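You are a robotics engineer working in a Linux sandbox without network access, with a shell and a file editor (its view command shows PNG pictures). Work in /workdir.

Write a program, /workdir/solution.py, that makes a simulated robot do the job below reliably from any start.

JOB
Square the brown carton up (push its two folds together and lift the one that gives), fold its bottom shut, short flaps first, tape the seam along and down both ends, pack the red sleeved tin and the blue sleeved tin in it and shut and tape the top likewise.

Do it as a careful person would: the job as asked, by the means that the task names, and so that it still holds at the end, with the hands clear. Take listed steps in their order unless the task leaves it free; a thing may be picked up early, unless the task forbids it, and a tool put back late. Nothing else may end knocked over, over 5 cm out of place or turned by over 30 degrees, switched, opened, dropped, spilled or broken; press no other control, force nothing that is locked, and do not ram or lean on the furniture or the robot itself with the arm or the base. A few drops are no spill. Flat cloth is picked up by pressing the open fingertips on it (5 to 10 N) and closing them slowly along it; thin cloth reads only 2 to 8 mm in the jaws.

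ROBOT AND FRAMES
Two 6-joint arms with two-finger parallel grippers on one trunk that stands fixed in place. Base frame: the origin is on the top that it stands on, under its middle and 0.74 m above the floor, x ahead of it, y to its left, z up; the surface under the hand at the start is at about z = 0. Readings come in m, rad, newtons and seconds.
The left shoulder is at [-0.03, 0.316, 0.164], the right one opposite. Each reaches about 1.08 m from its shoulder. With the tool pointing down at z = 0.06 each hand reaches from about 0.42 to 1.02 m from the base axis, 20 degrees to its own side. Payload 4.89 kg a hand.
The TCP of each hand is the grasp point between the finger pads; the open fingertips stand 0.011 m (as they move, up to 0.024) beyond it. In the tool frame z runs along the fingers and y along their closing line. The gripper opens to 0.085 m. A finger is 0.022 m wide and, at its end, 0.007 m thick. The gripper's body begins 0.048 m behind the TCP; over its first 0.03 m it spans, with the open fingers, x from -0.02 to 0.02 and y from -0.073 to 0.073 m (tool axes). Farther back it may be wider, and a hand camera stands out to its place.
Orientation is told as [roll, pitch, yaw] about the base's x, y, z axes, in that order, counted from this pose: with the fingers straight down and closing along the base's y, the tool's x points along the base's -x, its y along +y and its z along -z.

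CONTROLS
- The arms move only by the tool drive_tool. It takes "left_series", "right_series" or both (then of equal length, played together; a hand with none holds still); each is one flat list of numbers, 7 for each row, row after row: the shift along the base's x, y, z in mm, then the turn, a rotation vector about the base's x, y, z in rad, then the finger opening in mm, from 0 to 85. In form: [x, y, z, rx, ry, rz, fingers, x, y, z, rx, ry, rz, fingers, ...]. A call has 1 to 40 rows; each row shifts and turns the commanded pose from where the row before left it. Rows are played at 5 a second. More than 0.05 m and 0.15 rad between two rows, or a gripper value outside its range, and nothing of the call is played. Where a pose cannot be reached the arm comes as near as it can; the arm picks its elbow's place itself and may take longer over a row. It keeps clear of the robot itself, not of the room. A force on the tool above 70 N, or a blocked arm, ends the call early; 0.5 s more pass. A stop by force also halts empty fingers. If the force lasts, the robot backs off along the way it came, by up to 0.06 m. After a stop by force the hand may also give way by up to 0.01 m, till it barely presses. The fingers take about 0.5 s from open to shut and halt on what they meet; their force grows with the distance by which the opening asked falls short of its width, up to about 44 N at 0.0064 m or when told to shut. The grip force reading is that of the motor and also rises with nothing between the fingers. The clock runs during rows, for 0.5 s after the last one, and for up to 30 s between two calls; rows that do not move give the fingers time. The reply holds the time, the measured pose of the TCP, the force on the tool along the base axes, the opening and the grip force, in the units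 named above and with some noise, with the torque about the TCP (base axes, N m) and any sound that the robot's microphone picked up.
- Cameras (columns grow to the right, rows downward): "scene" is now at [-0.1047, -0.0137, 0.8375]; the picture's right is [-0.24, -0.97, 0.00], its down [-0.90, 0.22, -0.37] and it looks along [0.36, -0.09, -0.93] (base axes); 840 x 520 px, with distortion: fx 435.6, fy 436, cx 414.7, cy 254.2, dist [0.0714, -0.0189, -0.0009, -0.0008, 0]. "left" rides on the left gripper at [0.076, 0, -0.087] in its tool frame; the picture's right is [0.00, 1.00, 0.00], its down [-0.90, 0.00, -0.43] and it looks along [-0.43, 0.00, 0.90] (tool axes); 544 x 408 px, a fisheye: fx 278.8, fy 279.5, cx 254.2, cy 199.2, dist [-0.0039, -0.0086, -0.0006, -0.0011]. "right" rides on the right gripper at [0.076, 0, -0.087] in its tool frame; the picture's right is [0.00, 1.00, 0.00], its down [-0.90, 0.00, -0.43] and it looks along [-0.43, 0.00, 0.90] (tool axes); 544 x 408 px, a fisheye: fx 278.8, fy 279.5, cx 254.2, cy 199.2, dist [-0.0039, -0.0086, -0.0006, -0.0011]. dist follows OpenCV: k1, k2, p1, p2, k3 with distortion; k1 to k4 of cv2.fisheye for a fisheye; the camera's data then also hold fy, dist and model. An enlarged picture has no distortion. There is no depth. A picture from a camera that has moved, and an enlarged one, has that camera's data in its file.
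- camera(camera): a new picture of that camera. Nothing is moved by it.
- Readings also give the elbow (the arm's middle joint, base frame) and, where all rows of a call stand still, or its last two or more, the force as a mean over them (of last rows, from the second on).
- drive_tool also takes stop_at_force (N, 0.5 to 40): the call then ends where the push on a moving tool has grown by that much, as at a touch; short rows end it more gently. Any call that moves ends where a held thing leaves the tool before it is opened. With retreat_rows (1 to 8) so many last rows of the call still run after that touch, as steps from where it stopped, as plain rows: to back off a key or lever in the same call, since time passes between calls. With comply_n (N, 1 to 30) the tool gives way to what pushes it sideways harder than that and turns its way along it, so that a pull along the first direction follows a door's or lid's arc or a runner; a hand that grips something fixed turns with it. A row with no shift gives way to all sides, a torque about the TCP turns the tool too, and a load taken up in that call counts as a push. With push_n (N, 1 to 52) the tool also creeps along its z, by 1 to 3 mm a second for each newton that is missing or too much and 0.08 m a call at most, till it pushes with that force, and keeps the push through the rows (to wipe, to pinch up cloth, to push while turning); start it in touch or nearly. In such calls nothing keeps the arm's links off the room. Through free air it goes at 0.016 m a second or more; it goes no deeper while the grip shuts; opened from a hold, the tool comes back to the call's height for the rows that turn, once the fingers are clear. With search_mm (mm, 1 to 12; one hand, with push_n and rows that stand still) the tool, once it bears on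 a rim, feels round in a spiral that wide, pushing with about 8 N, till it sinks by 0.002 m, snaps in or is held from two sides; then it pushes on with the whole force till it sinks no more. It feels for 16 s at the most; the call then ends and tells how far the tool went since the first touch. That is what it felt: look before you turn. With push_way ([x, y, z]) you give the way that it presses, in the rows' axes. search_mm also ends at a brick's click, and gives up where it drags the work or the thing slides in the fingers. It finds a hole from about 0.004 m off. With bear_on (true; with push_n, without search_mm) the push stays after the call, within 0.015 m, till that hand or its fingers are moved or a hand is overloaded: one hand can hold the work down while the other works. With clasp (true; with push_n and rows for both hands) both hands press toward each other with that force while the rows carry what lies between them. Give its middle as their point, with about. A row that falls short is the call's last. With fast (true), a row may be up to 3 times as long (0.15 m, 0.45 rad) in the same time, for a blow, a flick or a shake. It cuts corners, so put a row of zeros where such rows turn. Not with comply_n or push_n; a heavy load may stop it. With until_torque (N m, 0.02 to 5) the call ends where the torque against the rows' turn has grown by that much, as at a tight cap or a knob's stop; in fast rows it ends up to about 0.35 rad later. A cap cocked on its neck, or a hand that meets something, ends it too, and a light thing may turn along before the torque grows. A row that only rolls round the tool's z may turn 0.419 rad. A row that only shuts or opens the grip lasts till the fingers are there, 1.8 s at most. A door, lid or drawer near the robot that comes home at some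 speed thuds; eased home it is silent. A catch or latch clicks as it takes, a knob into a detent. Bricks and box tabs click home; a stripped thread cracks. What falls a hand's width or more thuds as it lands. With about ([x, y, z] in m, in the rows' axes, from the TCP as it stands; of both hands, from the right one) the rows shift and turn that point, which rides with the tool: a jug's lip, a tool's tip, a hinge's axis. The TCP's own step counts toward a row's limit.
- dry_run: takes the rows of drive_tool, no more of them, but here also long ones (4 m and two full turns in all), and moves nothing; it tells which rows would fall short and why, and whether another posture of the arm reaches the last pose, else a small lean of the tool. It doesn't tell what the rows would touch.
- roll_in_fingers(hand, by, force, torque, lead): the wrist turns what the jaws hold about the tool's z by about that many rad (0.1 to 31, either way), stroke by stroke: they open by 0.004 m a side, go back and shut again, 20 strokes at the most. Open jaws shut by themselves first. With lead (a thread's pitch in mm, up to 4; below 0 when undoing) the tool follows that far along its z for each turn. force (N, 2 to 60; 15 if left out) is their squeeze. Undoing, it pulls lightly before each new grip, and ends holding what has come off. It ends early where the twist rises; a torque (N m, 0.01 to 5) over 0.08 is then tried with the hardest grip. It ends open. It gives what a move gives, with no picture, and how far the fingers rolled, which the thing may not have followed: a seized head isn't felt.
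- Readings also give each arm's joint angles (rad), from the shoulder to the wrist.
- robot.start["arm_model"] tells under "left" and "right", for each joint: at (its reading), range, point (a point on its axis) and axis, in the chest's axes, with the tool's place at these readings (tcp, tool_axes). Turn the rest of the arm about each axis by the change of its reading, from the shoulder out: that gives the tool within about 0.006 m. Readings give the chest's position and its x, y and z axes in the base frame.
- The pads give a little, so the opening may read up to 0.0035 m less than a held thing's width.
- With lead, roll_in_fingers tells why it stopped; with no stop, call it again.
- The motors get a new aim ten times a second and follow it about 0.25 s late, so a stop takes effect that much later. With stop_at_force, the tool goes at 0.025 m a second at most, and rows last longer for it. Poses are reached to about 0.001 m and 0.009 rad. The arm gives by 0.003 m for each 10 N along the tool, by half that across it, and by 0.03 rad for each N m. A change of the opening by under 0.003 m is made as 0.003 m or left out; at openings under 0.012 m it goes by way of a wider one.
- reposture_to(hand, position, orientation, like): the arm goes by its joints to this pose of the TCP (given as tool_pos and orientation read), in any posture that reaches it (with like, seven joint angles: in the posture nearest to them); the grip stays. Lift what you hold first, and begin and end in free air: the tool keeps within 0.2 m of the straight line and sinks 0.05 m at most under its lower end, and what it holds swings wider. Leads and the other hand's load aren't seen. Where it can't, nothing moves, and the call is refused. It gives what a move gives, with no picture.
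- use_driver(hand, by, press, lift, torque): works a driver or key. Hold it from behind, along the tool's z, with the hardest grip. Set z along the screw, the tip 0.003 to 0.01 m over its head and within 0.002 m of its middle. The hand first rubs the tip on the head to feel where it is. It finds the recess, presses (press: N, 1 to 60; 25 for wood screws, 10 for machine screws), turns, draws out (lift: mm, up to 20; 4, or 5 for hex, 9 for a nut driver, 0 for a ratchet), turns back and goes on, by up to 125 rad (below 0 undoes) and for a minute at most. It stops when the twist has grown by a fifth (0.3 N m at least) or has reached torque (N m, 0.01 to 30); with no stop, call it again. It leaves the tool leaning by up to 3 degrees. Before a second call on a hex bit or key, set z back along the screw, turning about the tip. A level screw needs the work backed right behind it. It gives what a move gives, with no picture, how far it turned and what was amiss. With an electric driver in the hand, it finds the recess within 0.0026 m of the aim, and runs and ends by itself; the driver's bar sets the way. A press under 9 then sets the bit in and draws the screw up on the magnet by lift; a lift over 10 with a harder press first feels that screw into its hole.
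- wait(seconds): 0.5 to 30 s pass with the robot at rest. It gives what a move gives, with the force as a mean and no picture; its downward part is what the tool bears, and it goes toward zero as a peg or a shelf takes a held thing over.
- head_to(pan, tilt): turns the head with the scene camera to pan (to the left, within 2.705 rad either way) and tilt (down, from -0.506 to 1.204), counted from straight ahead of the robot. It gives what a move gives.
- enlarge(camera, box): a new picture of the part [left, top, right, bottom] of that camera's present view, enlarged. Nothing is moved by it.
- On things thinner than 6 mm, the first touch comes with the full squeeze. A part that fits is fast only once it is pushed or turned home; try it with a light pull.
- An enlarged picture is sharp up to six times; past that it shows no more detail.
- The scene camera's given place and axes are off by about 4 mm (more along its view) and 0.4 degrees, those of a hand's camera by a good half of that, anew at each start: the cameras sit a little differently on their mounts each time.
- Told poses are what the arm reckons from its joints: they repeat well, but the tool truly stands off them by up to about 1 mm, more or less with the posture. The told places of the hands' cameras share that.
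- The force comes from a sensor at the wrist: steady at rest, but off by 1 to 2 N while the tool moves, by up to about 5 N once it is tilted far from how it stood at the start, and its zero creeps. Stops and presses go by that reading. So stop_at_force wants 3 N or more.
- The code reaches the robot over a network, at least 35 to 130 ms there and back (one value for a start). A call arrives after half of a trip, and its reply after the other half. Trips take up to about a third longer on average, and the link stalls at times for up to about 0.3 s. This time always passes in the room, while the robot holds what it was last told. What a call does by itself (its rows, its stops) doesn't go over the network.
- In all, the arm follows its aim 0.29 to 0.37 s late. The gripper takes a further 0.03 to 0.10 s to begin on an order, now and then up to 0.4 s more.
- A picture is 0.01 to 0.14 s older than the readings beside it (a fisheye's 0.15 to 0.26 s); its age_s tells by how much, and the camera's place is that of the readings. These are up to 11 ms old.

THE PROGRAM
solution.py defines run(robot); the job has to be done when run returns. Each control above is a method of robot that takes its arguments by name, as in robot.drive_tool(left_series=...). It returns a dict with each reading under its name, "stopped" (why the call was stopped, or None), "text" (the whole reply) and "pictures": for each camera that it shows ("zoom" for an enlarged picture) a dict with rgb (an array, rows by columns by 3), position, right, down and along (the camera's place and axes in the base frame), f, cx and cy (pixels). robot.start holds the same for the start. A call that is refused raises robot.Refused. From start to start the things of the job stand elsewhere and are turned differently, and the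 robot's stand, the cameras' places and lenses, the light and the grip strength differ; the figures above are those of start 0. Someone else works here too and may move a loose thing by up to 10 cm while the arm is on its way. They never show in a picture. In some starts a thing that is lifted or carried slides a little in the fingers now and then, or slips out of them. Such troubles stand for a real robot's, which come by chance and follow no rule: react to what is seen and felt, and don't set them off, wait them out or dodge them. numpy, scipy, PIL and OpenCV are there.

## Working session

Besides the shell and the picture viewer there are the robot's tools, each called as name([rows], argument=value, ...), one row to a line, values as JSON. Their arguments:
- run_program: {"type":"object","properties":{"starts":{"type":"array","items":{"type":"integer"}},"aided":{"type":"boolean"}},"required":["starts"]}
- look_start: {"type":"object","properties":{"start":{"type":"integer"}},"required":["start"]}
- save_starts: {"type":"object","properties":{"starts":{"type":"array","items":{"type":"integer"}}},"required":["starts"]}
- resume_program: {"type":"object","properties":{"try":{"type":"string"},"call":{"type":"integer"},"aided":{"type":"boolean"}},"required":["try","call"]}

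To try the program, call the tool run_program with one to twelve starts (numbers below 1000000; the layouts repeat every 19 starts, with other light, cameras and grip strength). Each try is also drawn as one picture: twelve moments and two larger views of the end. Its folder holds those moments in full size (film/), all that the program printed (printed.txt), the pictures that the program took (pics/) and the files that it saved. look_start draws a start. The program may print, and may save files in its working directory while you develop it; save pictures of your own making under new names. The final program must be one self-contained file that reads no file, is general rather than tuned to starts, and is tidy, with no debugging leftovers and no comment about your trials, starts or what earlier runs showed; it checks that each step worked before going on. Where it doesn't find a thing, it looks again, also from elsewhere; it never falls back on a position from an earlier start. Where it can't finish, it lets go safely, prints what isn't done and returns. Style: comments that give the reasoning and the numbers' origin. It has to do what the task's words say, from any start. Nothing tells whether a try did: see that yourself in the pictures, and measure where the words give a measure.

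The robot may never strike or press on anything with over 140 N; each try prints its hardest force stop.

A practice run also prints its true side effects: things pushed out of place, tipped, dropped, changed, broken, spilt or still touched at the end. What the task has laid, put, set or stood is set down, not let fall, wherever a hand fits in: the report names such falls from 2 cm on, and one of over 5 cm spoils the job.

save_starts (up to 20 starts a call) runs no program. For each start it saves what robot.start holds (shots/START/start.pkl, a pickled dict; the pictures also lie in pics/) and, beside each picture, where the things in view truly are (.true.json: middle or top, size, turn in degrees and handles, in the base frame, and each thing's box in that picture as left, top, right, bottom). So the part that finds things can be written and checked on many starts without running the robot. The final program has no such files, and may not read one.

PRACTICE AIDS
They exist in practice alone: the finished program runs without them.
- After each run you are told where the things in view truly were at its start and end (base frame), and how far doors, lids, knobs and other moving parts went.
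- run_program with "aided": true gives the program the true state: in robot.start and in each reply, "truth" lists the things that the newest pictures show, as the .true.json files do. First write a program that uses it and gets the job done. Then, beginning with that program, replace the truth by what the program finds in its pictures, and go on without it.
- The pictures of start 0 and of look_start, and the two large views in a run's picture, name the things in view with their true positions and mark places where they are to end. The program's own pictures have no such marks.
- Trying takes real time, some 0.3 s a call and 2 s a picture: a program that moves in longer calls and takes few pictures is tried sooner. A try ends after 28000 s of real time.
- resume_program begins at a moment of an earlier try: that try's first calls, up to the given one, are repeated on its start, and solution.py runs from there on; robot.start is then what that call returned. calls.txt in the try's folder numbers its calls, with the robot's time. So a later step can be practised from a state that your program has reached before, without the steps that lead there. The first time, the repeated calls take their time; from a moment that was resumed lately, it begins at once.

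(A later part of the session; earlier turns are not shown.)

```bash
cd /workdir; sed -i 's/not is_near(box.frame, self.box.frame, 0.012, 6)/not is_near(box.frame, self.box.frame, 0.016, 7)/' src/e_job.py
sleep 420; cat /tmp/k.txt
```

```text
0  OK sim 910 cpu 40 n22   W[0.32,-0.02,55.0] S[0.28,-0.06,-83.0,-0.06] T[0.33,-0.04,25.0]+1 gun[0.18,-0.2,135.0,True] 18s ['gunway24', 'gunway32']  
1  OK sim 827 cpu 15 n20   W[0.29,-0.0,45.0] S[0.3,0.14,-100.0,0.06] T[0.29,-0.0,45.0]+1 gun[0.38,-0.38,-120.0,True] 6s   
3  OK sim 869 cpu 30 n20   W[0.29,-0.0,45.0] S[0.3,-0.02,-83.0,-0.02] T[0.29,-0.0,45.0]+1 gun[0.24,-0.24,165.0,True] 18s ['gunway24', 'gunway32']  
4  OK sim 891 cpu 50 n21   W[0.3,-0.1,55.0] S[0.3,-0.1,-83.0,-0.1] T[0.31,-0.12,5.0]+1 gun[0.36,-0.4,-135.0,True] 12s ['gunway0']  
5  OK sim 974 cpu 67 n24   W[0.36,-0.07,55.0] S[0.28,-0.08,-83.0,-0.08] T[0.31,-0.08,25.0]+1 gun[0.18,-0.2,135.0,False] 23s ['gunway32', 'gunway48', 'gunway0']  
6  OK sim 949 cpu 86 n23   W[0.3,-0.13,55.0] S[0.3,-0.12,-86.0,-0.12] T[0.31,-0.12,25.0]+1 gun[0.32,-0.48,-135.0,False] 20s ['gunway0'] {'e the carton': 5, 'e the bottom': 4, 'tape the top': 5} [('tape the bottom', ['tape', 'travel'], (-0.003, 'w2-Oupper', 'left'))]
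7  OK sim 880 cpu 24 n21   W[0.34,-0.07,45.0] S[0.33,-0.1,-90.0,-0.1] T[0.33,-0.08,25.0]+1 gun[0.28,-0.32,180.0,True] 13s ['gunway16']  
8  OK sim 875 cpu 55 n21   W[0.3,-0.09,55.0] S[0.3,-0.1,-83.0,-0.1] T[0.31,-0.08,25.0]+1 gun[0.36,-0.44,-135.0,True] 13s ['gunway0']  
9  OK sim 839 cpu 32 n20   W[0.29,-0.0,45.0] S[0.3,-0.02,-83.0,-0.02] T[0.29,-0.0,45.0]+1 gun[0.2,-0.22,150.0,True] 19s ['gunway24', 'gunway16']  
10  OK sim 829 cpu 26 n20   W[0.29,-0.0,45.0] S[0.3,0.08,-90.0,0.0] T[0.29,-0.0,45.0]+1 gun[0.38,-0.38,-120.0,True] 12s ['gunway16']  
11  OK sim 878 cpu 34 n21   W[0.3,-0.09,55.0] S[0.3,-0.1,-83.0,-0.1] T[0.31,-0.08,25.0]+1 gun[0.4,-0.44,-120.0,True] 20s ['gunway16']  
12  OK sim 866 cpu 34 n20   W[0.29,-0.0,45.0] S[0.3,-0.02,-83.0,-0.02] T[0.29,-0.0,45.0]+1 gun[0.24,-0.24,165.0,True] 21s ['gunway24', 'gunway40']  
13  OK sim 944 cpu 87 n23   W[0.3,-0.02,45.0] S[0.23,-0.04,-76.0,-0.08] T[0.26,-0.08,25.0]+1 gun[0.18,-0.2,135.0,False] 16s ['gunway0']  
14  OK sim 935 cpu 80 n23   W[0.3,-0.02,45.0] S[0.26,-0.02,-83.0,-0.06] T[0.23,-0.08,25.0]+1 gun[0.18,-0.2,135.0,False] 14s ['gunway0']  
15  OK sim 866 cpu 36 n20   W[0.29,-0.0,45.0] S[0.3,-0.02,-83.0,-0.02] T[0.29,-0.0,45.0]+1 gun[0.24,-0.24,165.0,True] 22s ['gunway24']  
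16  OK sim 855 cpu 35 n20   W[0.29,-0.0,45.0] S[0.3,-0.02,-83.0,-0.02] T[0.29,-0.0,45.0]+1 gun[0.24,-0.24,165.0,True] 22s ['gunway24']  
17  OK sim 865 cpu 30 n20   W[0.29,-0.0,45.0] S[0.3,-0.02,-83.0,-0.02] T[0.29,-0.0,45.0]+1 gun[0.24,-0.24,165.0,True] 18s ['gunway32', 'gunway24']  
18  OK sim 970 cpu 78 n24   W[0.29,-0.0,45.0] S[0.23,-0.04,-76.0,-0.08] T[0.28,-0.04,25.0]+1 gun[0.18,-0.2,150.0,False] 14s ['gunway0']  
```

```bash
cd /workdir; python dev/build.py dev; rm -rf /tmp/src_073; cp -r src /tmp/src_073; df -h /workdir | tail -1
```

```text
/dev/vda        252G  5.0G   77G   7% /
```

run_program(starts=[95,98,100,105,106,107,108,109,110,111,112,113], aided=true)

```text
start 95: the program ran to its end; ended at 1373 s after 538 calls; force stops 0; side effects: none; picture: runs/073_start95/film.png
truly, at the start (base frame, m): brown carton middle [0.188, -0.232, 0.002], turned -116.0 degrees; red sleeved tin middle [0.139, 0.017, 0.021], turned -73.0 degrees; brown carton inside top [0.148, -0.212, 0.079], turned -116.0 degrees; blue sleeved tin middle [0.326, 0.025, 0.021], turned -56.0 degrees; leaflet middle [0.551, -0.326, 0.133], turned -90.0 degrees; round pie tin middle [0.565, 0.055, 0.023], turned -90.0 degrees; round pie tin middle [0.57, -0.65, 0.023], turned -90.0 degrees; round pie tin middle [0.57, 0.18, 0.023], turned -90.0 degrees; red tape gun middle [0.21, -0.597, 0.029], turned -13.0 degrees; end handle middle [0.375, 0.157, 0.009], turned -90.0 degrees; brown carton back top flap middle [0.202, -0.405, 0.011], turned to 0.0 degrees (shut 90.0, open 0.0); brown carton front top flap middle [0.268, -0.271, 0.002], turned to 0.0 degrees (shut 90.0, open 0.0); brown carton left top flap middle [0.276, -0.247, 0.008], turned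 to 0.0 degrees (shut 90.0, open 0.0); end handle middle [0.375, 0.232, 0.009], turned -90.0 degrees
truly, at the end (base frame, m): brown carton middle [0.262, 0.026, 0.052], turned 53.0 degrees
truly, parts that move: brown carton back top flap turns from 90 (shut) to 0 (open) degrees: 0 at the start, -5.2 to 90.3 on the way, 90.2 at the end; brown carton front top flap turns from 90 (shut) to 0 (open) degrees: 0 at the start, -5.7 to 90.3 on the way, 90.3 at the end; brown carton left top flap turns from 90 (shut) to 0 (open) degrees: 0 at the start, 0 to 114.7 on the way, 90 at the end; brown carton left bottom flap turns from 90 (shut) to 0 (open) degrees: 0 at the start, 0 to 118.1 on the way, 89.7 at the end; brown carton front bottom flap turns from 90 (shut) to 0 (open) degrees: 0 at the start, -1.5 to 90.3 on the way, 89.9 at the end; brown carton left wall turns from 90 (shut) to 0 (open) degrees: 2 at the start, 2 to 135 on the way, 89.1 at the end; brown carton back wall turns from 90 (shut) to 0 (open) degrees: 178 at the start, 45 to 178 on the way, 90.9 at the end; brown carton back bottom flap turns from 90 (shut) to 0 (open) degrees: 0 at the start, -1.5 to 90.3 on the way, 90 at the end
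Letting go and looking again: the box is not where it was.
Letting go and looking again: a move was stopped (stopped in row 5 (left hand): the force on the tool changed by as much as was asked; the commanded pose now lies on the row's line, as far along as the tool got).
Letting go and looking again: a move was stopped (stopped in row 5 (left hand): the force on the tool changed by as much as was asked; the commanded pose now lies on the row's line, as far along as the tool got).
Letting go and looking again: a move was stopped (stopped in row 5 (left hand): the force on the tool changed by as much as was asked; the commanded pose now lies on the row's line, as far along as the tool got).
Letting go and looking again: a move was stopped (stopped in row 6 (left hand): the force on the tool changed by as much as was asked; the commanded pose now lies on the row's line, as far along as the tool got).
Letting go and looking again: the box is not where it was.
Letting go and looking again: a move was stopped (stopped in row 5 (left hand): the force on the tool changed by as much as was asked; the commanded pose now lies on the row's line, as far along as the tool got).
done
steps 11@417 12@450 13@524 real 1371

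start 98: the program ran to its end; ended at 1085 s after 421 calls; force stops 0; side effects: none; picture: runs/073_start98/film.png
truly, at the start (base frame, m): brown carton middle [0.202, -0.074, 0.002], turned -111.0 degrees; red sleeved tin middle [0.172, 0.115, 0.021], turned 73.0 degrees; brown carton inside top [0.16, -0.058, 0.079], turned -111.0 degrees; blue sleeved tin middle [0.394, 0.057, 0.021], turned -152.0 degrees; leaflet middle [0.596, -0.189, 0.133], turned -88.0 degrees; round pie tin middle [0.62, 0.28, 0.023], turned -90.0 degrees; round pie tin middle [0.615, 0.155, 0.023], turned -90.0 degrees; end handle middle [0.425, 0.257, 0.009], turned -90.0 degrees; end handle middle [0.425, 0.332, 0.009], turned -90.0 degrees; round pie tin middle [0.62, -0.55, 0.023], turned -90.0 degrees; brown carton front top flap middle [0.285, -0.106, 0.002], turned to 0.0 degrees (shut 90.0, open 0.0); brown carton left top flap middle [0.29, -0.081, 0.008], turned to 0.0 degrees (shut 90.0, open 0.0); brown carton back top flap middle [0.231, -0.246, 0.011], turned to 0.0 degrees (shut 90.0, open 0.0); tack pin middle [0.324, 0.3, 0.025], turned -90.0 degrees; red tape gun middle [0.3, -0.508, 0.029], turned -11.0 degrees; brown carton right top flap middle [0.218, -0.268, 0.004], turned to -0.0 degrees (shut 90.0, open 0.0)
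truly, at the end (base frame, m): brown carton middle [0.241, 0.053, 0.052], turned 43.0 degrees
truly, parts that move: brown carton front top flap turns from 90 (shut) to 0 (open) degrees: 0 at the start, -0.3 to 90.3 on the way, 90.3 at the end; brown carton left top flap turns from 90 (shut) to 0 (open) degrees: 0 at the start, 0 to 115 on the way, 90 at the end; brown carton back top flap turns from 90 (shut) to 0 (open) degrees: 0 at the start, 0 to 90.3 on the way, 90.3 at the end; brown carton right top flap turns from 90 (shut) to 0 (open) degrees: -0 at the start, -0 to 115.3 on the way, 90 at the end; brown carton left wall turns from 90 (shut) to 0 (open) degrees: 2 at the start, 2 to 135 on the way, 88.8 at the end; brown carton left bottom flap turns from 90 (shut) to 0 (open) degrees: 0 at the start, 0 to 116.7 on the way, 89.7 at the end; brown carton front bottom flap turns from 90 (shut) to 0 (open) degrees: 0 at the start, -5.9 to 90.3 on the way, 90 at the end; brown carton back wall turns from 90 (shut) to 0 (open) degrees: 178 at the start, 45 to 178 on the way, 91.2 at the end
done
steps 11@307 12@338 13@407 real 1083

start 100: the program ran to its end; ended at 984 s after 404 calls; force stops 0; side effects: none; picture: runs/073_start100/film.png
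truly, at the start (base frame, m): brown carton middle [0.309, -0.267, 0.002], turned -92.0 degrees; red sleeved tin middle [0.299, -0.048, 0.021], turned 4.0 degrees; brown carton inside top [0.265, -0.265, 0.079], turned -92.0 degrees; blue sleeved tin middle [0.429, 0.0, 0.021], turned -70.0 degrees; round pie tin middle [0.615, 0.005, 0.023], turned -90.0 degrees; end handle middle [0.425, 0.107, 0.009], turned -90.0 degrees; thumb nut middle [0.324, 0.095, 0.018], turned -90.0 degrees; red tape gun middle [0.229, -0.578, 0.029], turned -5.0 degrees; brown carton back top flap middle [0.392, -0.42, 0.011], turned to 0.0 degrees (shut 90.0, open 0.0); leaflet middle [0.532, -0.359, 0.133], turned -91.0 degrees; tack pin middle [0.324, 0.15, 0.025], turned -90.0 degrees; round pie tin middle [0.62, 0.13, 0.023], turned -90.0 degrees; thumb nut middle [0.281, 0.095, 0.018], turned -90.0 degrees; end handle middle [0.425, 0.182, 0.009], turned -90.0 degrees; brown carton back wall middle [0.303, -0.417, 0.011], turned to 178.0 degrees (shut 90.0, open 0.0); brown carton left top flap middle [0.395, -0.245, 0.008], turned to 0.0 degrees (shut 90.0, open 0.0)
truly, at the end (base frame, m): brown carton middle [0.314, -0.03, 0.052], turned 53.0 degrees; red sleeved tin middle [0.429, -0.082, 0.028], turned 143.0 degrees; blue sleeved tin middle [0.536, 0.037, 0.021], turned -5.0 degrees; brown carton left top flap middle [0.313, -0.159, 0.137], turned to 0.0 degrees (shut 90.0, open 0.0)
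truly, parts that move: brown carton back top flap turns from 90 (shut) to 0 (open) degrees: 0 at the start, 0 to 3 on the way, 0.3 at the end; brown carton back wall turns from 90 (shut) to 0 (open) degrees: 178 at the start, 45 to 178 on the way, 89.2 at the end; brown carton left top flap turns from 90 (shut) to 0 (open) degrees: 0 at the start, 0 to 0 on the way, 0 at the end; brown carton left wall turns from 90 (shut) to 0 (open) degrees: 2 at the start, 2 to 135 on the way, 90.8 at the end; brown carton left bottom flap turns from 90 (shut) to 0 (open) degrees: 0 at the start, 0 to 117.8 on the way, 89.8 at the end; brown carton front top flap turns from 90 (shut) to 0 (open) degrees: 0 at the start, -1.3 to 2.1 on the way, 0.1 at the end; brown carton front bottom flap turns from 90 (shut) to 0 (open) degrees: 0 at the start, -0.2 to 90.3 on the way, 90.2 at the end; brown carton back bottom flap turns from 90 (shut) to 0 (open) degrees: 0 at the start, -6.7 to 90.3 on the way, 90.1 at the end
Letting go and looking again: the red tin is not where it was.
Letting go and looking again: the gun does not show in the fingers.
Letting go and looking again: a move was stopped (stopped in row 8 (left hand): the force on the tool changed by as much as was asked; the commanded pose now lies on the row's line, as far along as the tool got).
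Letting go and looking again: a move was stopped (stopped in row 8 (left hand): the force on the tool changed by as much as was asked; the commanded pose now lies on the row's line, as far along as the tool got).
Letting go and looking again: a move was stopped (stopped in row 8 (left hand): the force on the tool changed by as much as was asked; the commanded pose now lies on the row's line, as far along as the tool got).
Letting go and looking again: a move was stopped (stopped in row 8 (left hand): the force on the tool changed by as much as was asked; the commanded pose now lies on the row's line, as far along as the tool got).
Letting go and looking again: a move was stopped (stopped in row 8 (left hand): the force on the tool changed by as much as was asked; the commanded pose now lies on the row's line, as far along as the tool got).
Letting go and looking again: a move was stopped (stopped in row 8 (left hand): the force on the tool changed by as much as was asked; the commanded pose now lies on the row's line, as far along as the tool got).
GAVE UP in 9 pack the blue tin : it did not work in 6 tries [('accomplish', 2322)]
steps 7@257 8@294 9@324 real 983

start 105: the program ran to its end; ended at 1003 s after 386 calls; force stops 0; side effects: none; picture: runs/073_start105/film.png
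truly, at the start (base frame, m): brown carton middle [0.331, 0.018, 0.002], turned -94.0 degrees; red sleeved tin middle [0.183, 0.247, 0.021], turned 105.0 degrees; brown carton inside top [0.286, 0.021, 0.079], turned -94.0 degrees; blue sleeved tin middle [0.397, 0.302, 0.021], turned -60.0 degrees; end handle middle [0.425, 0.482, 0.009], turned -90.0 degrees; tack pin middle [0.324, 0.45, 0.025], turned -90.0 degrees; leaflet middle [0.584, -0.051, 0.133], turned -88.0 degrees; end handle middle [0.425, 0.407, 0.009], turned -90.0 degrees; tack pin middle [0.324, 0.495, 0.025], turned -90.0 degrees; thumb nut middle [0.324, 0.395, 0.018], turned -90.0 degrees; tack pin middle [0.281, 0.45, 0.025], turned -90.0 degrees; tack pin middle [0.281, 0.495, 0.025], turned -90.0 degrees; round pie tin middle [0.62, 0.43, 0.023], turned -90.0 degrees; thumb nut middle [0.281, 0.395, 0.018], turned -90.0 degrees; brown carton left top flap middle [0.417, 0.038, 0.008], turned to 0.0 degrees (shut 90.0, open 0.0); brown carton front top flap middle [0.419, 0.012, 0.002], turned to 0.0 degrees (shut 90.0, open 0.0)
truly, at the end (base frame, m): brown carton middle [0.243, 0.051, 0.052], turned 42.0 degrees
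truly, parts that move: brown carton left top flap turns from 90 (shut) to 0 (open) degrees: 0 at the start, 0 to 114.2 on the way, 90 at the end; brown carton front top flap turns from 90 (shut) to 0 (open) degrees: 0 at the start, -0.5 to 90.3 on the way, 90.3 at the end; brown carton left wall turns from 90 (shut) to 0 (open) degrees: 2 at the start, 2 to 135 on the way, 89.2 at the end; brown carton back top flap turns from 90 (shut) to 0 (open) degrees: 0 at the start, -0.2 to 90.3 on the way, 90.2 at the end; brown carton left bottom flap turns from 90 (shut) to 0 (open) degrees: 0 at the start, 0 to 116.8 on the way, 89.7 at the end; brown carton front bottom flap turns from 90 (shut) to 0 (open) degrees: 0 at the start, 0 to 90.3 on the way, 90 at the end; brown carton back bottom flap turns from 90 (shut) to 0 (open) degrees: 0 at the start, 0 to 90.3 on the way, 90 at the end; brown carton back wall turns from 90 (shut) to 0 (open) degrees: 178 at the start, 45 to 178 on the way, 90.8 at the end
done
steps 11@273 12@308 13@373 real 970

start 106: the program ran to its end; ended at 1169 s after 449 calls; force stops 0; side effects: none; picture: runs/073_start106/film.png
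truly, at the start (base frame, m): brown carton middle [0.248, -0.287, 0.002], turned -74.0 degrees; red sleeved tin middle [0.227, -0.093, 0.021], turned 29.0 degrees; brown carton inside top [0.205, -0.299, 0.079], turned -74.0 degrees; blue sleeved tin middle [0.403, -0.094, 0.021], turned 72.0 degrees; round pie tin middle [0.62, -0.7, 0.023], turned -90.0 degrees; leaflet middle [0.59, -0.362, 0.133], turned -90.0 degrees; thumb nut middle [0.324, 0.095, 0.018], turned -90.0 degrees; thumb nut middle [0.281, 0.095, 0.018], turned -90.0 degrees; end handle middle [0.425, 0.107, 0.009], turned -90.0 degrees; brown carton left top flap middle [0.323, -0.24, 0.008], turned to 0.0 degrees (shut 90.0, open 0.0); tack pin middle [0.324, 0.15, 0.025], turned -90.0 degrees; thumb nut middle [0.238, 0.095, 0.018], turned -90.0 degrees; brown carton right top flap middle [0.377, -0.432, 0.004], turned to -0.0 degrees (shut 90.0, open 0.0); tack pin middle [0.281, 0.15, 0.025], turned -90.0 degrees; brown carton front top flap middle [0.334, -0.263, 0.002], turned to 0.0 degrees (shut 90.0, open 0.0); brown carton back top flap middle [0.374, -0.407, 0.011], turned to 0.0 degrees (shut 90.0, open 0.0)
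truly, at the end (base frame, m): brown carton middle [0.238, -0.042, 0.052], turned 54.0 degrees; brown carton inside top [0.3, -0.088, 0.008], turned 54.0 degrees
truly, parts that move: brown carton left top flap turns from 90 (shut) to 0 (open) degrees: 0 at the start, 0 to 114.7 on the way, 90 at the end; brown carton right top flap turns from 90 (shut) to 0 (open) degrees: -0 at the start, -0 to 114.4 on the way, 90 at the end; brown carton front top flap turns from 90 (shut) to 0 (open) degrees: 0 at the start, -0.1 to 90.3 on the way, 90.3 at the end; brown carton back top flap turns from 90 (shut) to 0 (open) degrees: 0 at the start, 0 to 90.3 on the way, 90.2 at the end; brown carton left wall turns from 90 (shut) to 0 (open) degrees: 2 at the start, 2 to 135 on the way, 88.8 at the end; brown carton left bottom flap turns from 90 (shut) to 0 (open) degrees: 0 at the start, 0 to 116.4 on the way, 89.7 at the end; brown carton front bottom flap turns from 90 (shut) to 0 (open) degrees: 0 at the start, -6 to 90.3 on the way, 90 at the end; brown carton back wall turns from 90 (shut) to 0 (open) degrees: 178 at the start, 45 to 178 on the way, 91.2 at the end
Letting go and looking again: a move was stopped (stopped in row 9 (left hand): the force on the tool changed by as much as was asked; the commanded pose now lies on the row's line, as far along as the tool got).
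Letting go and looking again: a move was stopped (stopped in row 9 (left hand): the force on the tool changed by as much as was asked; the commanded pose now lies on the row's line, as far along as the tool got).
done
steps 11@334 12@366 13@436 real 1152

start 107: the program ran to its end; ended at 1049 s after 400 calls; force stops 0; side effects: none; picture: runs/073_start107/film.png
truly, at the start (base frame, m): brown carton middle [0.245, -0.103, 0.002], turned -81.0 degrees; red sleeved tin middle [0.197, 0.086, 0.021], turned -26.0 degrees; brown carton inside top [0.201, -0.11, 0.079], turned -81.0 degrees; blue sleeved tin middle [0.449, 0.073, 0.021], turned 61.0 degrees; round pie tin middle [0.615, 0.105, 0.023], turned -90.0 degrees; round pie tin middle [0.62, 0.23, 0.023], turned -90.0 degrees; leaflet middle [0.577, -0.241, 0.133], turned -88.0 degrees; end handle middle [0.425, 0.207, 0.009], turned -90.0 degrees; end handle middle [0.425, 0.282, 0.009], turned -90.0 degrees; thumb nut middle [0.324, 0.195, 0.018], turned -90.0 degrees; tack pin middle [0.324, 0.25, 0.025], turned -90.0 degrees; tack pin middle [0.324, 0.295, 0.025], turned -90.0 degrees; thumb nut middle [0.281, 0.195, 0.018], turned -90.0 degrees; tack pin middle [0.281, 0.25, 0.025], turned -90.0 degrees; brown carton back top flap middle [0.355, -0.238, 0.011], turned to 0.0 degrees (shut 90.0, open 0.0); tack pin middle [0.281, 0.295, 0.025], turned -90.0 degrees
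truly, at the end (base frame, m): brown carton middle [0.253, 0.061, 0.052], turned 43.0 degrees
truly, parts that move: brown carton back top flap turns from 90 (shut) to 0 (open) degrees: 0 at the start, 0 to 90.3 on the way, 90.3 at the end; brown carton left top flap turns from 90 (shut) to 0 (open) degrees: 0 at the start, 0 to 115.2 on the way, 90 at the end; brown carton front top flap turns from 90 (shut) to 0 (open) degrees: 0 at the start, -0.1 to 90.3 on the way, 90.3 at the end; brown carton left wall turns from 90 (shut) to 0 (open) degrees: 2 at the start, 2 to 135 on the way, 88.9 at the end; brown carton left bottom flap turns from 90 (shut) to 0 (open) degrees: 0 at the start, 0 to 117 on the way, 89.7 at the end; brown carton front bottom flap turns from 90 (shut) to 0 (open) degrees: 0 at the start, -0.1 to 90.3 on the way, 90 at the end; brown carton back wall turns from 90 (shut) to 0 (open) degrees: 178 at the start, 45 to 178 on the way, 91.1 at the end; brown carton back bottom flap turns from 90 (shut) to 0 (open) degrees: 0 at the start, 0 to 90.3 on the way, 90 at the end
done
steps 11@285 12@319 13@386 real 1037

start 108: the program ran to its end; ended at 1251 s after 482 calls; force stops 0; side effects: none; picture: runs/073_start108/film.png
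truly, at the start (base frame, m): brown carton middle [0.281, -0.217, 0.002], turned -113.0 degrees; red sleeved tin middle [0.181, 0.02, 0.021], turned -172.0 degrees; brown carton inside top [0.24, -0.199, 0.079], turned -113.0 degrees; blue sleeved tin middle [0.428, 0.068, 0.021], turned 66.0 degrees; round pie tin middle [0.565, 0.055, 0.023], turned -90.0 degrees; round pie tin middle [0.57, -0.65, 0.023], turned -90.0 degrees; round pie tin middle [0.57, 0.18, 0.023], turned -90.0 degrees; end handle middle [0.375, 0.157, 0.009], turned -90.0 degrees; end handle middle [0.375, 0.232, 0.009], turned -90.0 degrees; thumb nut middle [0.274, 0.145, 0.018], turned -90.0 degrees; leaflet middle [0.522, -0.263, 0.133], turned -98.0 degrees; tack pin middle [0.274, 0.2, 0.025], turned -90.0 degrees; brown carton back top flap middle [0.305, -0.389, 0.011], turned to 0.0 degrees (shut 90.0, open 0.0); brown carton right top flap middle [0.291, -0.411, 0.004], turned to -0.0 degrees (shut 90.0, open 0.0); tack pin middle [0.274, 0.245, 0.025], turned -90.0 degrees; red tape gun middle [0.189, -0.587, 0.029], turned -9.0 degrees
truly, at the end (base frame, m): brown carton middle [0.252, 0.041, 0.052], turned 43.0 degrees
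truly, parts that move: brown carton back top flap turns from 90 (shut) to 0 (open) degrees: 0 at the start, -0.1 to 90.3 on the way, 90.2 at the end; brown carton right top flap turns from 90 (shut) to 0 (open) degrees: -0 at the start, -0 to 114.5 on the way, 90 at the end; brown carton left bottom flap turns from 90 (shut) to 0 (open) degrees: 0 at the start, 0 to 117.7 on the way, 89.7 at the end; brown carton front bottom flap turns from 90 (shut) to 0 (open) degrees: 0 at the start, -0.1 to 90.3 on the way, 90 at the end; brown carton left wall turns from 90 (shut) to 0 (open) degrees: 2 at the start, 2 to 135 on the way, 89.3 at the end; brown carton front top flap turns from 90 (shut) to 0 (open) degrees: 0 at the start, -1.3 to 90.3 on the way, 90.3 at the end; brown carton back wall turns from 90 (shut) to 0 (open) degrees: 178 at the start, 45 to 178 on the way, 90.7 at the end; brown carton left top flap turns from 90 (shut) to 0 (open) degrees: 0 at the start, 0 to 115.3 on the way, 90 at the end
Letting go and looking again: a move was stopped (stopped in row 9 (left hand): the force on the tool changed by as much as was asked; the commanded pose now lies on the row's line, as far along as the tool got).
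Letting go and looking again: a move was stopped (stopped in row 9 (left hand): the force on the tool changed by as much as was asked; the commanded pose now lies on the row's line, as far along as the tool got).
Letting go and looking again: a move was stopped (stopped in row 9 (left hand): the force on the tool changed by as much as was asked; the commanded pose now lies on the row's line, as far along as the tool got).
done
steps 11@366 12@398 13@467 real 1258

start 109: the program ran to its end; ended at 1301 s after 517 calls; force stops 0; side effects: none; picture: runs/073_start109/film.png
truly, at the start (base frame, m): brown carton middle [0.166, -0.209, 0.002], turned -86.0 degrees; red sleeved tin middle [0.147, 0.007, 0.021], turned -118.0 degrees; brown carton inside top [0.122, -0.213, 0.079], turned -86.0 degrees; blue sleeved tin middle [0.435, 0.021, 0.021], turned 115.0 degrees; leaflet middle [0.519, -0.265, 0.133], turned -87.0 degrees; round pie tin middle [0.57, -0.65, 0.023], turned -90.0 degrees; round pie tin middle [0.565, 0.055, 0.023], turned -90.0 degrees; brown carton left top flap middle [0.249, -0.178, 0.008], turned to 0.0 degrees (shut 90.0, open 0.0); brown carton front top flap middle [0.255, -0.203, 0.002], turned to 0.0 degrees (shut 90.0, open 0.0); red tape gun middle [0.216, -0.574, 0.029], turned -10.0 degrees; end handle middle [0.375, 0.157, 0.009], turned -90.0 degrees; round pie tin middle [0.57, 0.18, 0.023], turned -90.0 degrees; thumb nut middle [0.274, 0.145, 0.018], turned -90.0 degrees; brown carton left wall middle [0.164, -0.184, 0.008], turned to 2.0 degrees (shut 90.0, open 0.0); thumb nut middle [0.231, 0.145, 0.018], turned -90.0 degrees; brown carton back top flap middle [0.266, -0.352, 0.011], turned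 to 0.0 degrees (shut 90.0, open 0.0)
truly, at the end (base frame, m): brown carton middle [0.25, 0.038, 0.052], turned 45.0 degrees
truly, parts that move: brown carton left top flap turns from 90 (shut) to 0 (open) degrees: 0 at the start, 0 to 115.3 on the way, 90 at the end; brown carton front top flap turns from 90 (shut) to 0 (open) degrees: 0 at the start, -0.2 to 90.3 on the way, 90.3 at the end; brown carton left wall turns from 90 (shut) to 0 (open) degrees: 2 at the start, 2 to 135 on the way, 89 at the end; brown carton back top flap turns from 90 (shut) to 0 (open) degrees: 0 at the start, 0 to 90.3 on the way, 90.3 at the end; brown carton left bottom flap turns from 90 (shut) to 0 (open) degrees: 0 at the start, 0 to 117.8 on the way, 89.7 at the end; brown carton front bottom flap turns from 90 (shut) to 0 (open) degrees: 0 at the start, 0 to 90.3 on the way, 90 at the end; brown carton back wall turns from 90 (shut) to 0 (open) degrees: 178 at the start, 45 to 178 on the way, 91 at the end; brown carton right wall turns from 90 (shut) to 0 (open) degrees: 2 at the start, 2 to 135 on the way, 89 at the end
Letting go and looking again: a move was stopped (stopped in row 8 (left hand): the force on the tool changed by as much as was asked; the commanded pose now lies on the row's line, as far along as the tool got).
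Letting go and looking again: a move was stopped (stopped in row 8 (left hand): the force on the tool changed by as much as was asked; the commanded pose now lies on the row's line, as far along as the tool got).
Letting go and looking again: a move was stopped (stopped in row 9 (left hand): the force on the tool changed by as much as was asked; the commanded pose now lies on the row's line, as far along as the tool got).
Letting go and looking again: a move was stopped (stopped in row 9 (left hand): the force on the tool changed by as much as was asked; the commanded pose now lies on the row's line, as far along as the tool got).
done
steps 11@389 12@433 13@502 real 1295

start 110: the program ran to its end; ended at 1124 s after 419 calls; force stops 0; side effects: none; picture: runs/073_start110/film.png
truly, at the start (base frame, m): brown carton middle [0.206, -0.139, 0.002], turned -101.0 degrees; red sleeved tin middle [0.304, 0.08, 0.021], turned 13.0 degrees; brown carton inside top [0.162, -0.131, 0.079], turned -101.0 degrees; blue sleeved tin middle [0.449, 0.093, 0.021], turned -72.0 degrees; leaflet middle [0.585, -0.183, 0.133], turned -91.0 degrees; round pie tin middle [0.615, 0.105, 0.023], turned -90.0 degrees; round pie tin middle [0.62, 0.23, 0.023], turned -90.0 degrees; end handle middle [0.425, 0.207, 0.009], turned -90.0 degrees; end handle middle [0.425, 0.282, 0.009], turned -90.0 degrees; thumb nut middle [0.324, 0.195, 0.018], turned -90.0 degrees; tack pin middle [0.324, 0.25, 0.025], turned -90.0 degrees; tack pin middle [0.324, 0.295, 0.025], turned -90.0 degrees; thumb nut middle [0.281, 0.195, 0.018], turned -90.0 degrees; tack pin middle [0.281, 0.25, 0.025], turned -90.0 degrees; tack pin middle [0.281, 0.295, 0.025], turned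 -90.0 degrees; thumb nut middle [0.238, 0.195, 0.018], turned -90.0 degrees
truly, at the end (base frame, m): brown carton middle [0.245, 0.048, 0.052], turned 41.0 degrees
truly, parts that move: brown carton left top flap turns from 90 (shut) to 0 (open) degrees: 0 at the start, 0 to 114.5 on the way, 90 at the end; brown carton left bottom flap turns from 90 (shut) to 0 (open) degrees: 0 at the start, 0 to 118.5 on the way, 89.7 at the end; brown carton left wall turns from 90 (shut) to 0 (open) degrees: 2 at the start, 2 to 134.1 on the way, 88.9 at the end; brown carton front top flap turns from 90 (shut) to 0 (open) degrees: 0 at the start, -8.4 to 90.3 on the way, 90.3 at the end; brown carton front bottom flap turns from 90 (shut) to 0 (open) degrees: 0 at the start, -0.1 to 90.3 on the way, 90 at the end; brown carton back wall turns from 90 (shut) to 0 (open) degrees: 178 at the start, 45.9 to 178 on the way, 91.1 at the end; brown carton back top flap turns from 90 (shut) to 0 (open) degrees: 0 at the start, -5.3 to 90.3 on the way, 90.3 at the end; brown carton back bottom flap turns from 90 (shut) to 0 (open) degrees: 0 at the start, -0.1 to 90.3 on the way, 90 at the end
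done
steps 11@301 12@332 13@406 real 1074

start 111: the program ran to its end; ended at 1073 s after 428 calls; force stops 0; side effects: none; picture: runs/073_start111/film.png
truly, at the start (base frame, m): brown carton middle [0.25, -0.112, 0.002], turned -103.0 degrees; red sleeved tin middle [0.162, 0.115, 0.021], turned -26.0 degrees; brown carton inside top [0.207, -0.102, 0.079], turned -103.0 degrees; blue sleeved tin middle [0.388, 0.12, 0.021], turned 171.0 degrees; leaflet middle [0.593, -0.146, 0.133], turned -92.0 degrees; brown carton back top flap middle [0.304, -0.278, 0.011], turned to 0.0 degrees (shut 90.0, open 0.0); round pie tin middle [0.615, 0.155, 0.023], turned -90.0 degrees; round pie tin middle [0.62, 0.28, 0.023], turned -90.0 degrees; end handle middle [0.425, 0.257, 0.009], turned -90.0 degrees; red tape gun middle [0.29, -0.49, 0.029], turned 28.0 degrees; brown carton front top flap middle [0.337, -0.131, 0.002], turned to 0.0 degrees (shut 90.0, open 0.0); brown carton left top flap middle [0.339, -0.106, 0.008], turned to 0.0 degrees (shut 90.0, open 0.0); end handle middle [0.425, 0.332, 0.009], turned -90.0 degrees; thumb nut middle [0.324, 0.245, 0.018], turned -90.0 degrees; brown carton back wall middle [0.217, -0.258, 0.011], turned to 178.0 degrees (shut 90.0, open 0.0); tack pin middle [0.324, 0.3, 0.025], turned -90.0 degrees
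truly, at the end (base frame, m): brown carton middle [0.239, 0.05, 0.052], turned 43.0 degrees
truly, parts that move: brown carton back top flap turns from 90 (shut) to 0 (open) degrees: 0 at the start, 0 to 90.3 on the way, 90.2 at the end; brown carton front top flap turns from 90 (shut) to 0 (open) degrees: 0 at the start, 0 to 90.3 on the way, 90.3 at the end; brown carton left top flap turns from 90 (shut) to 0 (open) degrees: 0 at the start, 0 to 114.2 on the way, 90 at the end; brown carton back wall turns from 90 (shut) to 0 (open) degrees: 178 at the start, 45 to 178 on the way, 90.5 at the end; brown carton left bottom flap turns from 90 (shut) to 0 (open) degrees: 0 at the start, 0 to 116.3 on the way, 89.7 at the end; brown carton front bottom flap turns from 90 (shut) to 0 (open) degrees: 0 at the start, -0.1 to 90.3 on the way, 90 at the end; brown carton left wall turns from 90 (shut) to 0 (open) degrees: 2 at the start, 2 to 135 on the way, 89.5 at the end; brown carton back bottom flap turns from 90 (shut) to 0 (open) degrees: 0 at the start, 0 to 90.3 on the way, 90 at the end
Letting go and looking again: a move was stopped (stopped in row 8 (left hand): the force on the tool changed by as much as was asked; the commanded pose now lies on the row's line, as far along as the tool got).
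done
steps 11@309 12@342 13@414 real 1045

start 112: the program ran to its end; ended at 1028 s after 400 calls; force stops 0; side effects: none; picture: runs/073_start112/film.png
truly, at the start (base frame, m): brown carton middle [0.158, -0.09, 0.002], turned -81.0 degrees; red sleeved tin middle [0.177, 0.09, 0.021], turned 108.0 degrees; brown carton inside top [0.114, -0.097, 0.079], turned -81.0 degrees; blue sleeved tin middle [0.417, 0.068, 0.021], turned -179.0 degrees; leaflet middle [0.574, -0.271, 0.133], turned -86.0 degrees; round pie tin middle [0.62, 0.23, 0.023], turned -90.0 degrees; round pie tin middle [0.615, 0.105, 0.023], turned -90.0 degrees; end handle middle [0.425, 0.207, 0.009], turned -90.0 degrees; end handle middle [0.425, 0.282, 0.009], turned -90.0 degrees; thumb nut middle [0.324, 0.195, 0.018], turned -90.0 degrees; tack pin middle [0.324, 0.25, 0.025], turned -90.0 degrees; tack pin middle [0.324, 0.295, 0.025], turned -90.0 degrees; thumb nut middle [0.281, 0.195, 0.018], turned -90.0 degrees; tack pin middle [0.281, 0.25, 0.025], turned -90.0 degrees; tack pin middle [0.281, 0.295, 0.025], turned -90.0 degrees; round pie tin middle [0.62, -0.6, 0.023], turned -90.0 degrees
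truly, at the end (base frame, m): brown carton middle [0.24, 0.051, 0.052], turned 41.0 degrees
truly, parts that move: brown carton left top flap turns from 90 (shut) to 0 (open) degrees: 0 at the start, 0 to 114.5 on the way, 90 at the end; brown carton front top flap turns from 90 (shut) to 0 (open) degrees: 0 at the start, 0 to 90.3 on the way, 90.3 at the end; brown carton left wall turns from 90 (shut) to 0 (open) degrees: 2 at the start, 2 to 135 on the way, 88.7 at the end; brown carton left bottom flap turns from 90 (shut) to 0 (open) degrees: 0 at the start, 0 to 116.3 on the way, 89.7 at the end; brown carton front bottom flap turns from 90 (shut) to 0 (open) degrees: 0 at the start, -2.6 to 90.3 on the way, 90 at the end; brown carton back wall turns from 90 (shut) to 0 (open) degrees: 178 at the start, 45 to 178 on the way, 91.3 at the end; brown carton back bottom flap turns from 90 (shut) to 0 (open) degrees: 0 at the start, -1 to 90.3 on the way, 90 at the end; brown carton back top flap turns from 90 (shut) to 0 (open) degrees: 0 at the start, 0 to 90.3 on the way, 90.3 at the end
done
steps 11@286 12@318 13@387 real 1024

start 113: the program ran to its end; ended at 1202 s after 437 calls; force stops 0; side effects: none; picture: runs/073_start113/film.png
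truly, at the start (base frame, m): brown carton middle [0.204, -0.159, 0.002], turned -62.0 degrees; red sleeved tin middle [0.142, 0.051, 0.021], turned -167.0 degrees; brown carton inside top [0.164, -0.18, 0.079], turned -62.0 degrees; blue sleeved tin middle [0.454, -0.025, 0.021], turned -129.0 degrees; leaflet middle [0.525, -0.321, 0.133], turned -92.0 degrees; round pie tin middle [0.615, 0.105, 0.023], turned -90.0 degrees; red tape gun middle [0.249, -0.548, 0.029], turned 2.0 degrees; round pie tin middle [0.62, -0.6, 0.023], turned -90.0 degrees; brown carton right top flap middle [0.361, -0.274, 0.004], turned to -0.0 degrees (shut 90.0, open 0.0); brown carton back top flap middle [0.352, -0.25, 0.011], turned to -0.0 degrees (shut 90.0, open 0.0); brown carton right wall middle [0.286, -0.314, 0.004], turned to 2.0 degrees (shut 90.0, open 0.0); brown carton back wall middle [0.274, -0.291, 0.011], turned to 178.0 degrees (shut 90.0, open 0.0); round pie tin middle [0.62, 0.23, 0.023], turned -90.0 degrees; end handle middle [0.425, 0.207, 0.009], turned -90.0 degrees; brown carton right bottom flap middle [0.211, -0.353, 0.004], turned to -0.0 degrees (shut 90.0, open 0.0); brown carton back bottom flap middle [0.195, -0.333, 0.011], turned to 0.0 degrees (shut 90.0, open 0.0)
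truly, at the end (base frame, m): brown carton middle [0.237, 0.053, 0.052], turned 42.0 degrees
truly, parts that move: brown carton right top flap turns from 90 (shut) to 0 (open) degrees: -0 at the start, -0 to 115 on the way, 90 at the end; brown carton back top flap turns from 90 (shut) to 0 (open) degrees: -0 at the start, -0 to 90.3 on the way, 90.3 at the end; brown carton right wall turns from 90 (shut) to 0 (open) degrees: 2 at the start, 2 to 135 on the way, 89.6 at the end; brown carton back wall turns from 90 (shut) to 0 (open) degrees: 178 at the start, 45 to 178 on the way, 90.4 at the end; brown carton right bottom flap turns from 90 (shut) to 0 (open) degrees: -0 at the start, -0 to 117.2 on the way, 89.7 at the end; brown carton back bottom flap turns from 90 (shut) to 0 (open) degrees: 0 at the start, 0 to 90.3 on the way, 90 at the end; brown carton front top flap turns from 90 (shut) to 0 (open) degrees: 0 at the start, -0.1 to 90.3 on the way, 90.3 at the end; brown carton left top flap turns from 90 (shut) to 0 (open) degrees: 0 at the start, 0 to 114.6 on the way, 90 at the end
done
steps 11@327 12@358 13@422 real 1208
```

```bash
cd /workdir
for s in 95 100 106 108 109 111; do echo == $s; grep -E 'STOP|TINS IN|^STEP [89]|STEP 10' runs/073_start$s/log.txt | grep -v 'held thing' | sed -e 's/ M\[.*STOP/ STOP/' -e 's/ (left hand).*//' -e 's/real.*//' | cut -c1-150; done
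```

```text
== 95
STEP 8 pack the red tin 
  TINS IN {'red tin'} [('red ', [0.356, -0.005, 0.028], 147.0), ('blue', [0.49, 0.135, 0.021], 0.0)]
STEP 9 pack the blue tin 
  TINS IN {'blue tin'} [('red ', [0.377, -0.022, 0.028], 143.0), ('blue', [0.281, -0.036, 0.028], -33.0)]
STEP 10 fold the top's short flaps 
338 steer:2031/pinch:2039 t=874 |l p[214,-73,200] F[0.2,0.4,2.1] STOP stopped in row 5
348 steer:2031/pinch:2039 t=895 |l p[212,-68,201] F[-0.3,-0.6,1.8] STOP stopped in row 5
358 steer:2031/pinch:2039 t=916 |l p[212,-68,201] F[-0.4,-0.2,1.0] STOP stopped in row 5
368 steer:2031/pinch:2039 t=939 |l p[210,-68,197] F[0.1,0.2,0.2] STOP stopped in row 6
389 steer:2031/pinch:2039 t=991 |l p[214,-70,201] F[0.1,0.8,1.5] STOP stopped in row 5
== 100
15 put:1918/lower:543 t=58 |l p[537,39,57] F[-0.5,0.6,-0.8] STOP stopped in row 9
STEP 8 pack the red tin 
  TINS IN {'red tin'} [('red ', [0.405, -0.062, 0.028], 148.0), ('blue', [0.54, 0.037, 0.021], -1.0)]
STEP 9 pack the blue tin 
336 pack:2265/pick:1892 t=876 |l p[544,25,54] F[-0.7,-0.2,1.9] STOP stopped in row 8
348 pack:2265/pick:1892 t=895 |l p[543,25,55] F[-1.4,-0.3,1.9] STOP stopped in row 8
360 pack:2265/pick:1892 t=915 |l p[543,25,55] F[-0.7,-0.3,2.1] STOP stopped in row 8
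372 pack:2265/pick:1892 t=934 |l p[543,25,54] F[-0.1,0.1,2.8] STOP stopped in row 8
384 pack:2265/pick:1892 t=954 |l p[544,25,55] F[-0.4,0.2,2.1] STOP stopped in row 8
396 pack:2265/pick:1892 t=974 |l p[544,24,55] F[-0.8,0.9,2.9] STOP stopped in row 8
== 106
STEP 8 pack the red tin 
  TINS IN {'red tin'} [('red ', [0.342, -0.073, 0.028], 149.0), ('blue', [0.524, -0.045, 0.021], 43.0)]
STEP 9 pack the blue tin 
284 pack:2265/pick:1892 t=754 |l p[532,-55,48] F[-0.3,0.1,-0.6] STOP stopped in row 9
296 pack:2265/pick:1892 t=774 |l p[534,-54,47] F[-1.1,0.3,-0.7] STOP stopped in row 9
  TINS IN {'red tin', 'blue tin'} [('red ', [0.362, -0.09, 0.028], 143.0), ('blue', [0.266, -0.106, 0.028], -34.0)]
STEP 10 fold the top's short flaps 
== 108
STEP 8 pack the red tin 
  TINS IN {'red tin'} [('red ', [0.344, -0.012, 0.028], -43.0), ('blue', [0.478, 0.074, 0.021], 0.0)]
STEP 9 pack the blue tin 
304 pack:2265/pick:1892 t=818 |l p[479,61,50] F[0.4,-0.6,3.1] STOP stopped in row 9
316 pack:2265/pick:1892 t=836 |l p[479,61,50] F[-0.4,-0.7,1.0] STOP stopped in row 9
328 pack:2265/pick:1892 t=855 |l p[480,61,49] F[-0.5,-0.6,1.1] STOP stopped in row 9
  TINS IN {'blue tin', 'red tin'} [('red ', [0.359, -0.031, 0.028], -47.0), ('blue', [0.265, -0.027, 0.028], -44.0)]
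STEP 10 fold the top's short flaps 
== 109
STEP 8 pack the red tin 
  TINS IN {'red tin'} [('red ', [0.35, -0.01, 0.028], -43.0), ('blue', [0.478, 0.074, 0.021], -180.0)]
STEP 9 pack the blue tin 
315 pack:2265/pick:1892 t=837 |l p[481,63,55] F[1.0,0.8,2.7] STOP stopped in row 8
327 pack:2265/pick:1892 t=856 |l p[482,62,51] F[0.4,0.3,0.1] STOP stopped in row 8
339 pack:2265/pick:1892 t=875 |l p[482,62,49] F[-0.3,0.6,2.1] STOP stopped in row 9
351 pack:2265/pick:1892 t=894 |l p[481,62,47] F[0.8,0.7,-0.4] STOP stopped in row 9
  TINS IN {'red tin', 'blue tin'} [('red ', [0.37, -0.033, 0.028], -48.0), ('blue', [0.271, -0.032, 0.028], 135.0)]
STEP 10 fold the top's short flaps 
== 111
11 move_tin:1940/pick:1892 t=39 |l p[387,121,52] F[-0.4,0.4,2.6] STOP stopped in row 8
STEP 8 pack the red tin 
  TINS IN {'red tin'} [('red ', [0.331, 0.001, 0.028], 135.0), ('blue', [0.429, 0.159, 0.021], -135.0)]
STEP 9 pack the blue tin 
  TINS IN {'blue tin', 'red tin'} [('red ', [0.349, -0.019, 0.028], 133.0), ('blue', [0.251, -0.018, 0.028], 134.0)]
STEP 10 fold the top's short flaps 
```

```bash
cd /workdir; sed -n '/^STEP 9/,/^STEP 11/p' runs/073_start95/log.txt | grep -E 'BOX|find_box|TROUBLE|steer|spread' | cut -c1-130 | head -24; cat > /tmp/q2.py <<'E'
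import sys; sys.path.insert(0,'/workdir/dev')
from see import *
ims=[]
for r in('073_start108','073_start100','073_start106'):
    j=job_at(r,9); m=j.cell.clutter; T=truth('runs/'+r)
    for l,D in logged(r):
        if l['call']>=6: break
    p=picture_of(l,D); g=np.stack(np.meshgrid(np.arange(0.7,0.3,-0.001),np.arange(0.25,-0.15,-0.001),indexing='ij'),-1); g=np.insert(g,2,0,-1)
    im=cv2.remap(D['rgb'],p.project(g),None,cv2.INTER_CUBIC); im[S.map_value(m,g)==0,1]//=2
    for l in open('runs/'+r+'/truth.jsonl'):
        for t in json.loads(l)['truth'] or ():
            if 'pie' in t['name']: cv2.circle(im,(int((0.25-t['centre'][1])*1000),int((0.7-t['centre'][0])*1000)),int(t['size'][0]*500),(0,255,0),1); sz=t['size']
    c=j.places['blue tin']; q=S.apply(c,np.array([[1,1,0],[1,-1,0],[-1,-1,0],[-1,1,0]])*S.TIN); cv2.polylines(im,[np.int32(np.c_[0.25-q[:,1],0.7-q[:,0]]*1000)],True,(255,255,0))
    ims.append(im); print(sz,[round(float(j.plan.handling(j.left,'blue tin',[c],gr)[0]),3) for gr in S.PACKING_GRIPS])
sheet(ims,3,400)
E
OMP_NUM_THREADS=1 python /tmp/q2.py
```

```text
  find_box (323 -18 56.8) up1 [0, 0, 0, 0] a90 err(3 0 2.8) 0.66
  find_box (324 -19 53.2) up1 [0, 0, 0, 0] a90 err(0 2 -0.8) 0.72
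  BOX (322 -22 54.5) up1 [-3, 0, 0, 0] a90 err(-2 -1 0.5) 
  find_box (325 -21 54.9) up1 [-3, 0, 0, 0] a90 err(1 -0 0.9) 0.62
  find_box (322 -20 53.7) up1 [-3, 0, 0, 0] a90 err(1 -1 0.7) 0.71
  BOX (319 -21 54.0) up1 [-3, 3, 3, 3] a90 err(-2 -2 1.0) 
  find_box (250 -102 41.9) up1 [-3, 3, 3, 3] a90 err(-71 -83 -11.1) 0.61
  !!TROUBLE ('the box is not where it was',) spread_long_flaps:2136 check_in_place:1856
  find_box (254 -105 41.8) up1 [-3, 3, 3, 3] a90 err(-67 -86 -11.2) 0.60
  find_box (267 -124 45.1) up1 [-3, 3, 3, 3] a90 err(-54 -105 -7.9) 0.65
  BOX (265 -122 45.5) up1 [0, 0, 3, 3] a90 err(-56 -103 -7.5) 
  find_box (251 -106 47.1) up1 [0, 0, 3, 3] a90 err(-70 -87 -5.9) 0.53
338 steer:2031/pinch:2039 t=874 |l p[214,-73,200] F[0.2,0.4,2.1] M[-0.12,0.04,0.01] w40.1 STOP stopped in row 5 (left hand): the f
  !!TROUBLE ("a move was stopped (stopped in row 5 (left hand): the force on the tool changed by as much as was asked; the command
  find_box (244 -104 48.7) up1 [0, 0, 3, 3] a90 err(-77 -85 -4.3) 0.53
  find_box (271 -122 46.0) up1 [0, 0, 3, 3] a90 err(-50 -103 -7.0) 0.65
  BOX (266 -122 45.2) up1 [0, 0, 0, 3] a90 err(-55 -103 -7.8) 
  find_box (251 -107 41.7) up1 [0, 0, 0, 3] a90 err(-70 -88 -11.3) 0.52
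348 steer:2031/pinch:2039 t=895 |l p[212,-68,201] F[-0.3,-0.6,1.8] M[0.06,-0.04,0.02] w40.1 STOP stopped in row 5 (left hand): the
  !!TROUBLE ("a move was stopped (stopped in row 5 (left hand): the force on the tool changed by as much as was asked; the command
  find_box (246 -106 48.0) up1 [0, 0, 0, 3] a90 err(-75 -87 -5.0) 0.52
  find_box (270 -124 45.9) up1 [0, 0, 0, 3] a90 err(-51 -105 -7.1) 0.65
  BOX (266 -122 45.2) up1 [0, 0, 0, 3] a90 err(-55 -103 -7.8) 
  find_box (244 -107 48.7) up1 [0, 0, 0, 3] a90 err(-77 -88 -4.3) 0.53
[0.1, 0.1, 0.045] [0.022, 0.021]
[0.1, 0.1, 0.045] [0.013, 0.013]
[0.1, 0.1, 0.045] [0.028, 0.017]
```

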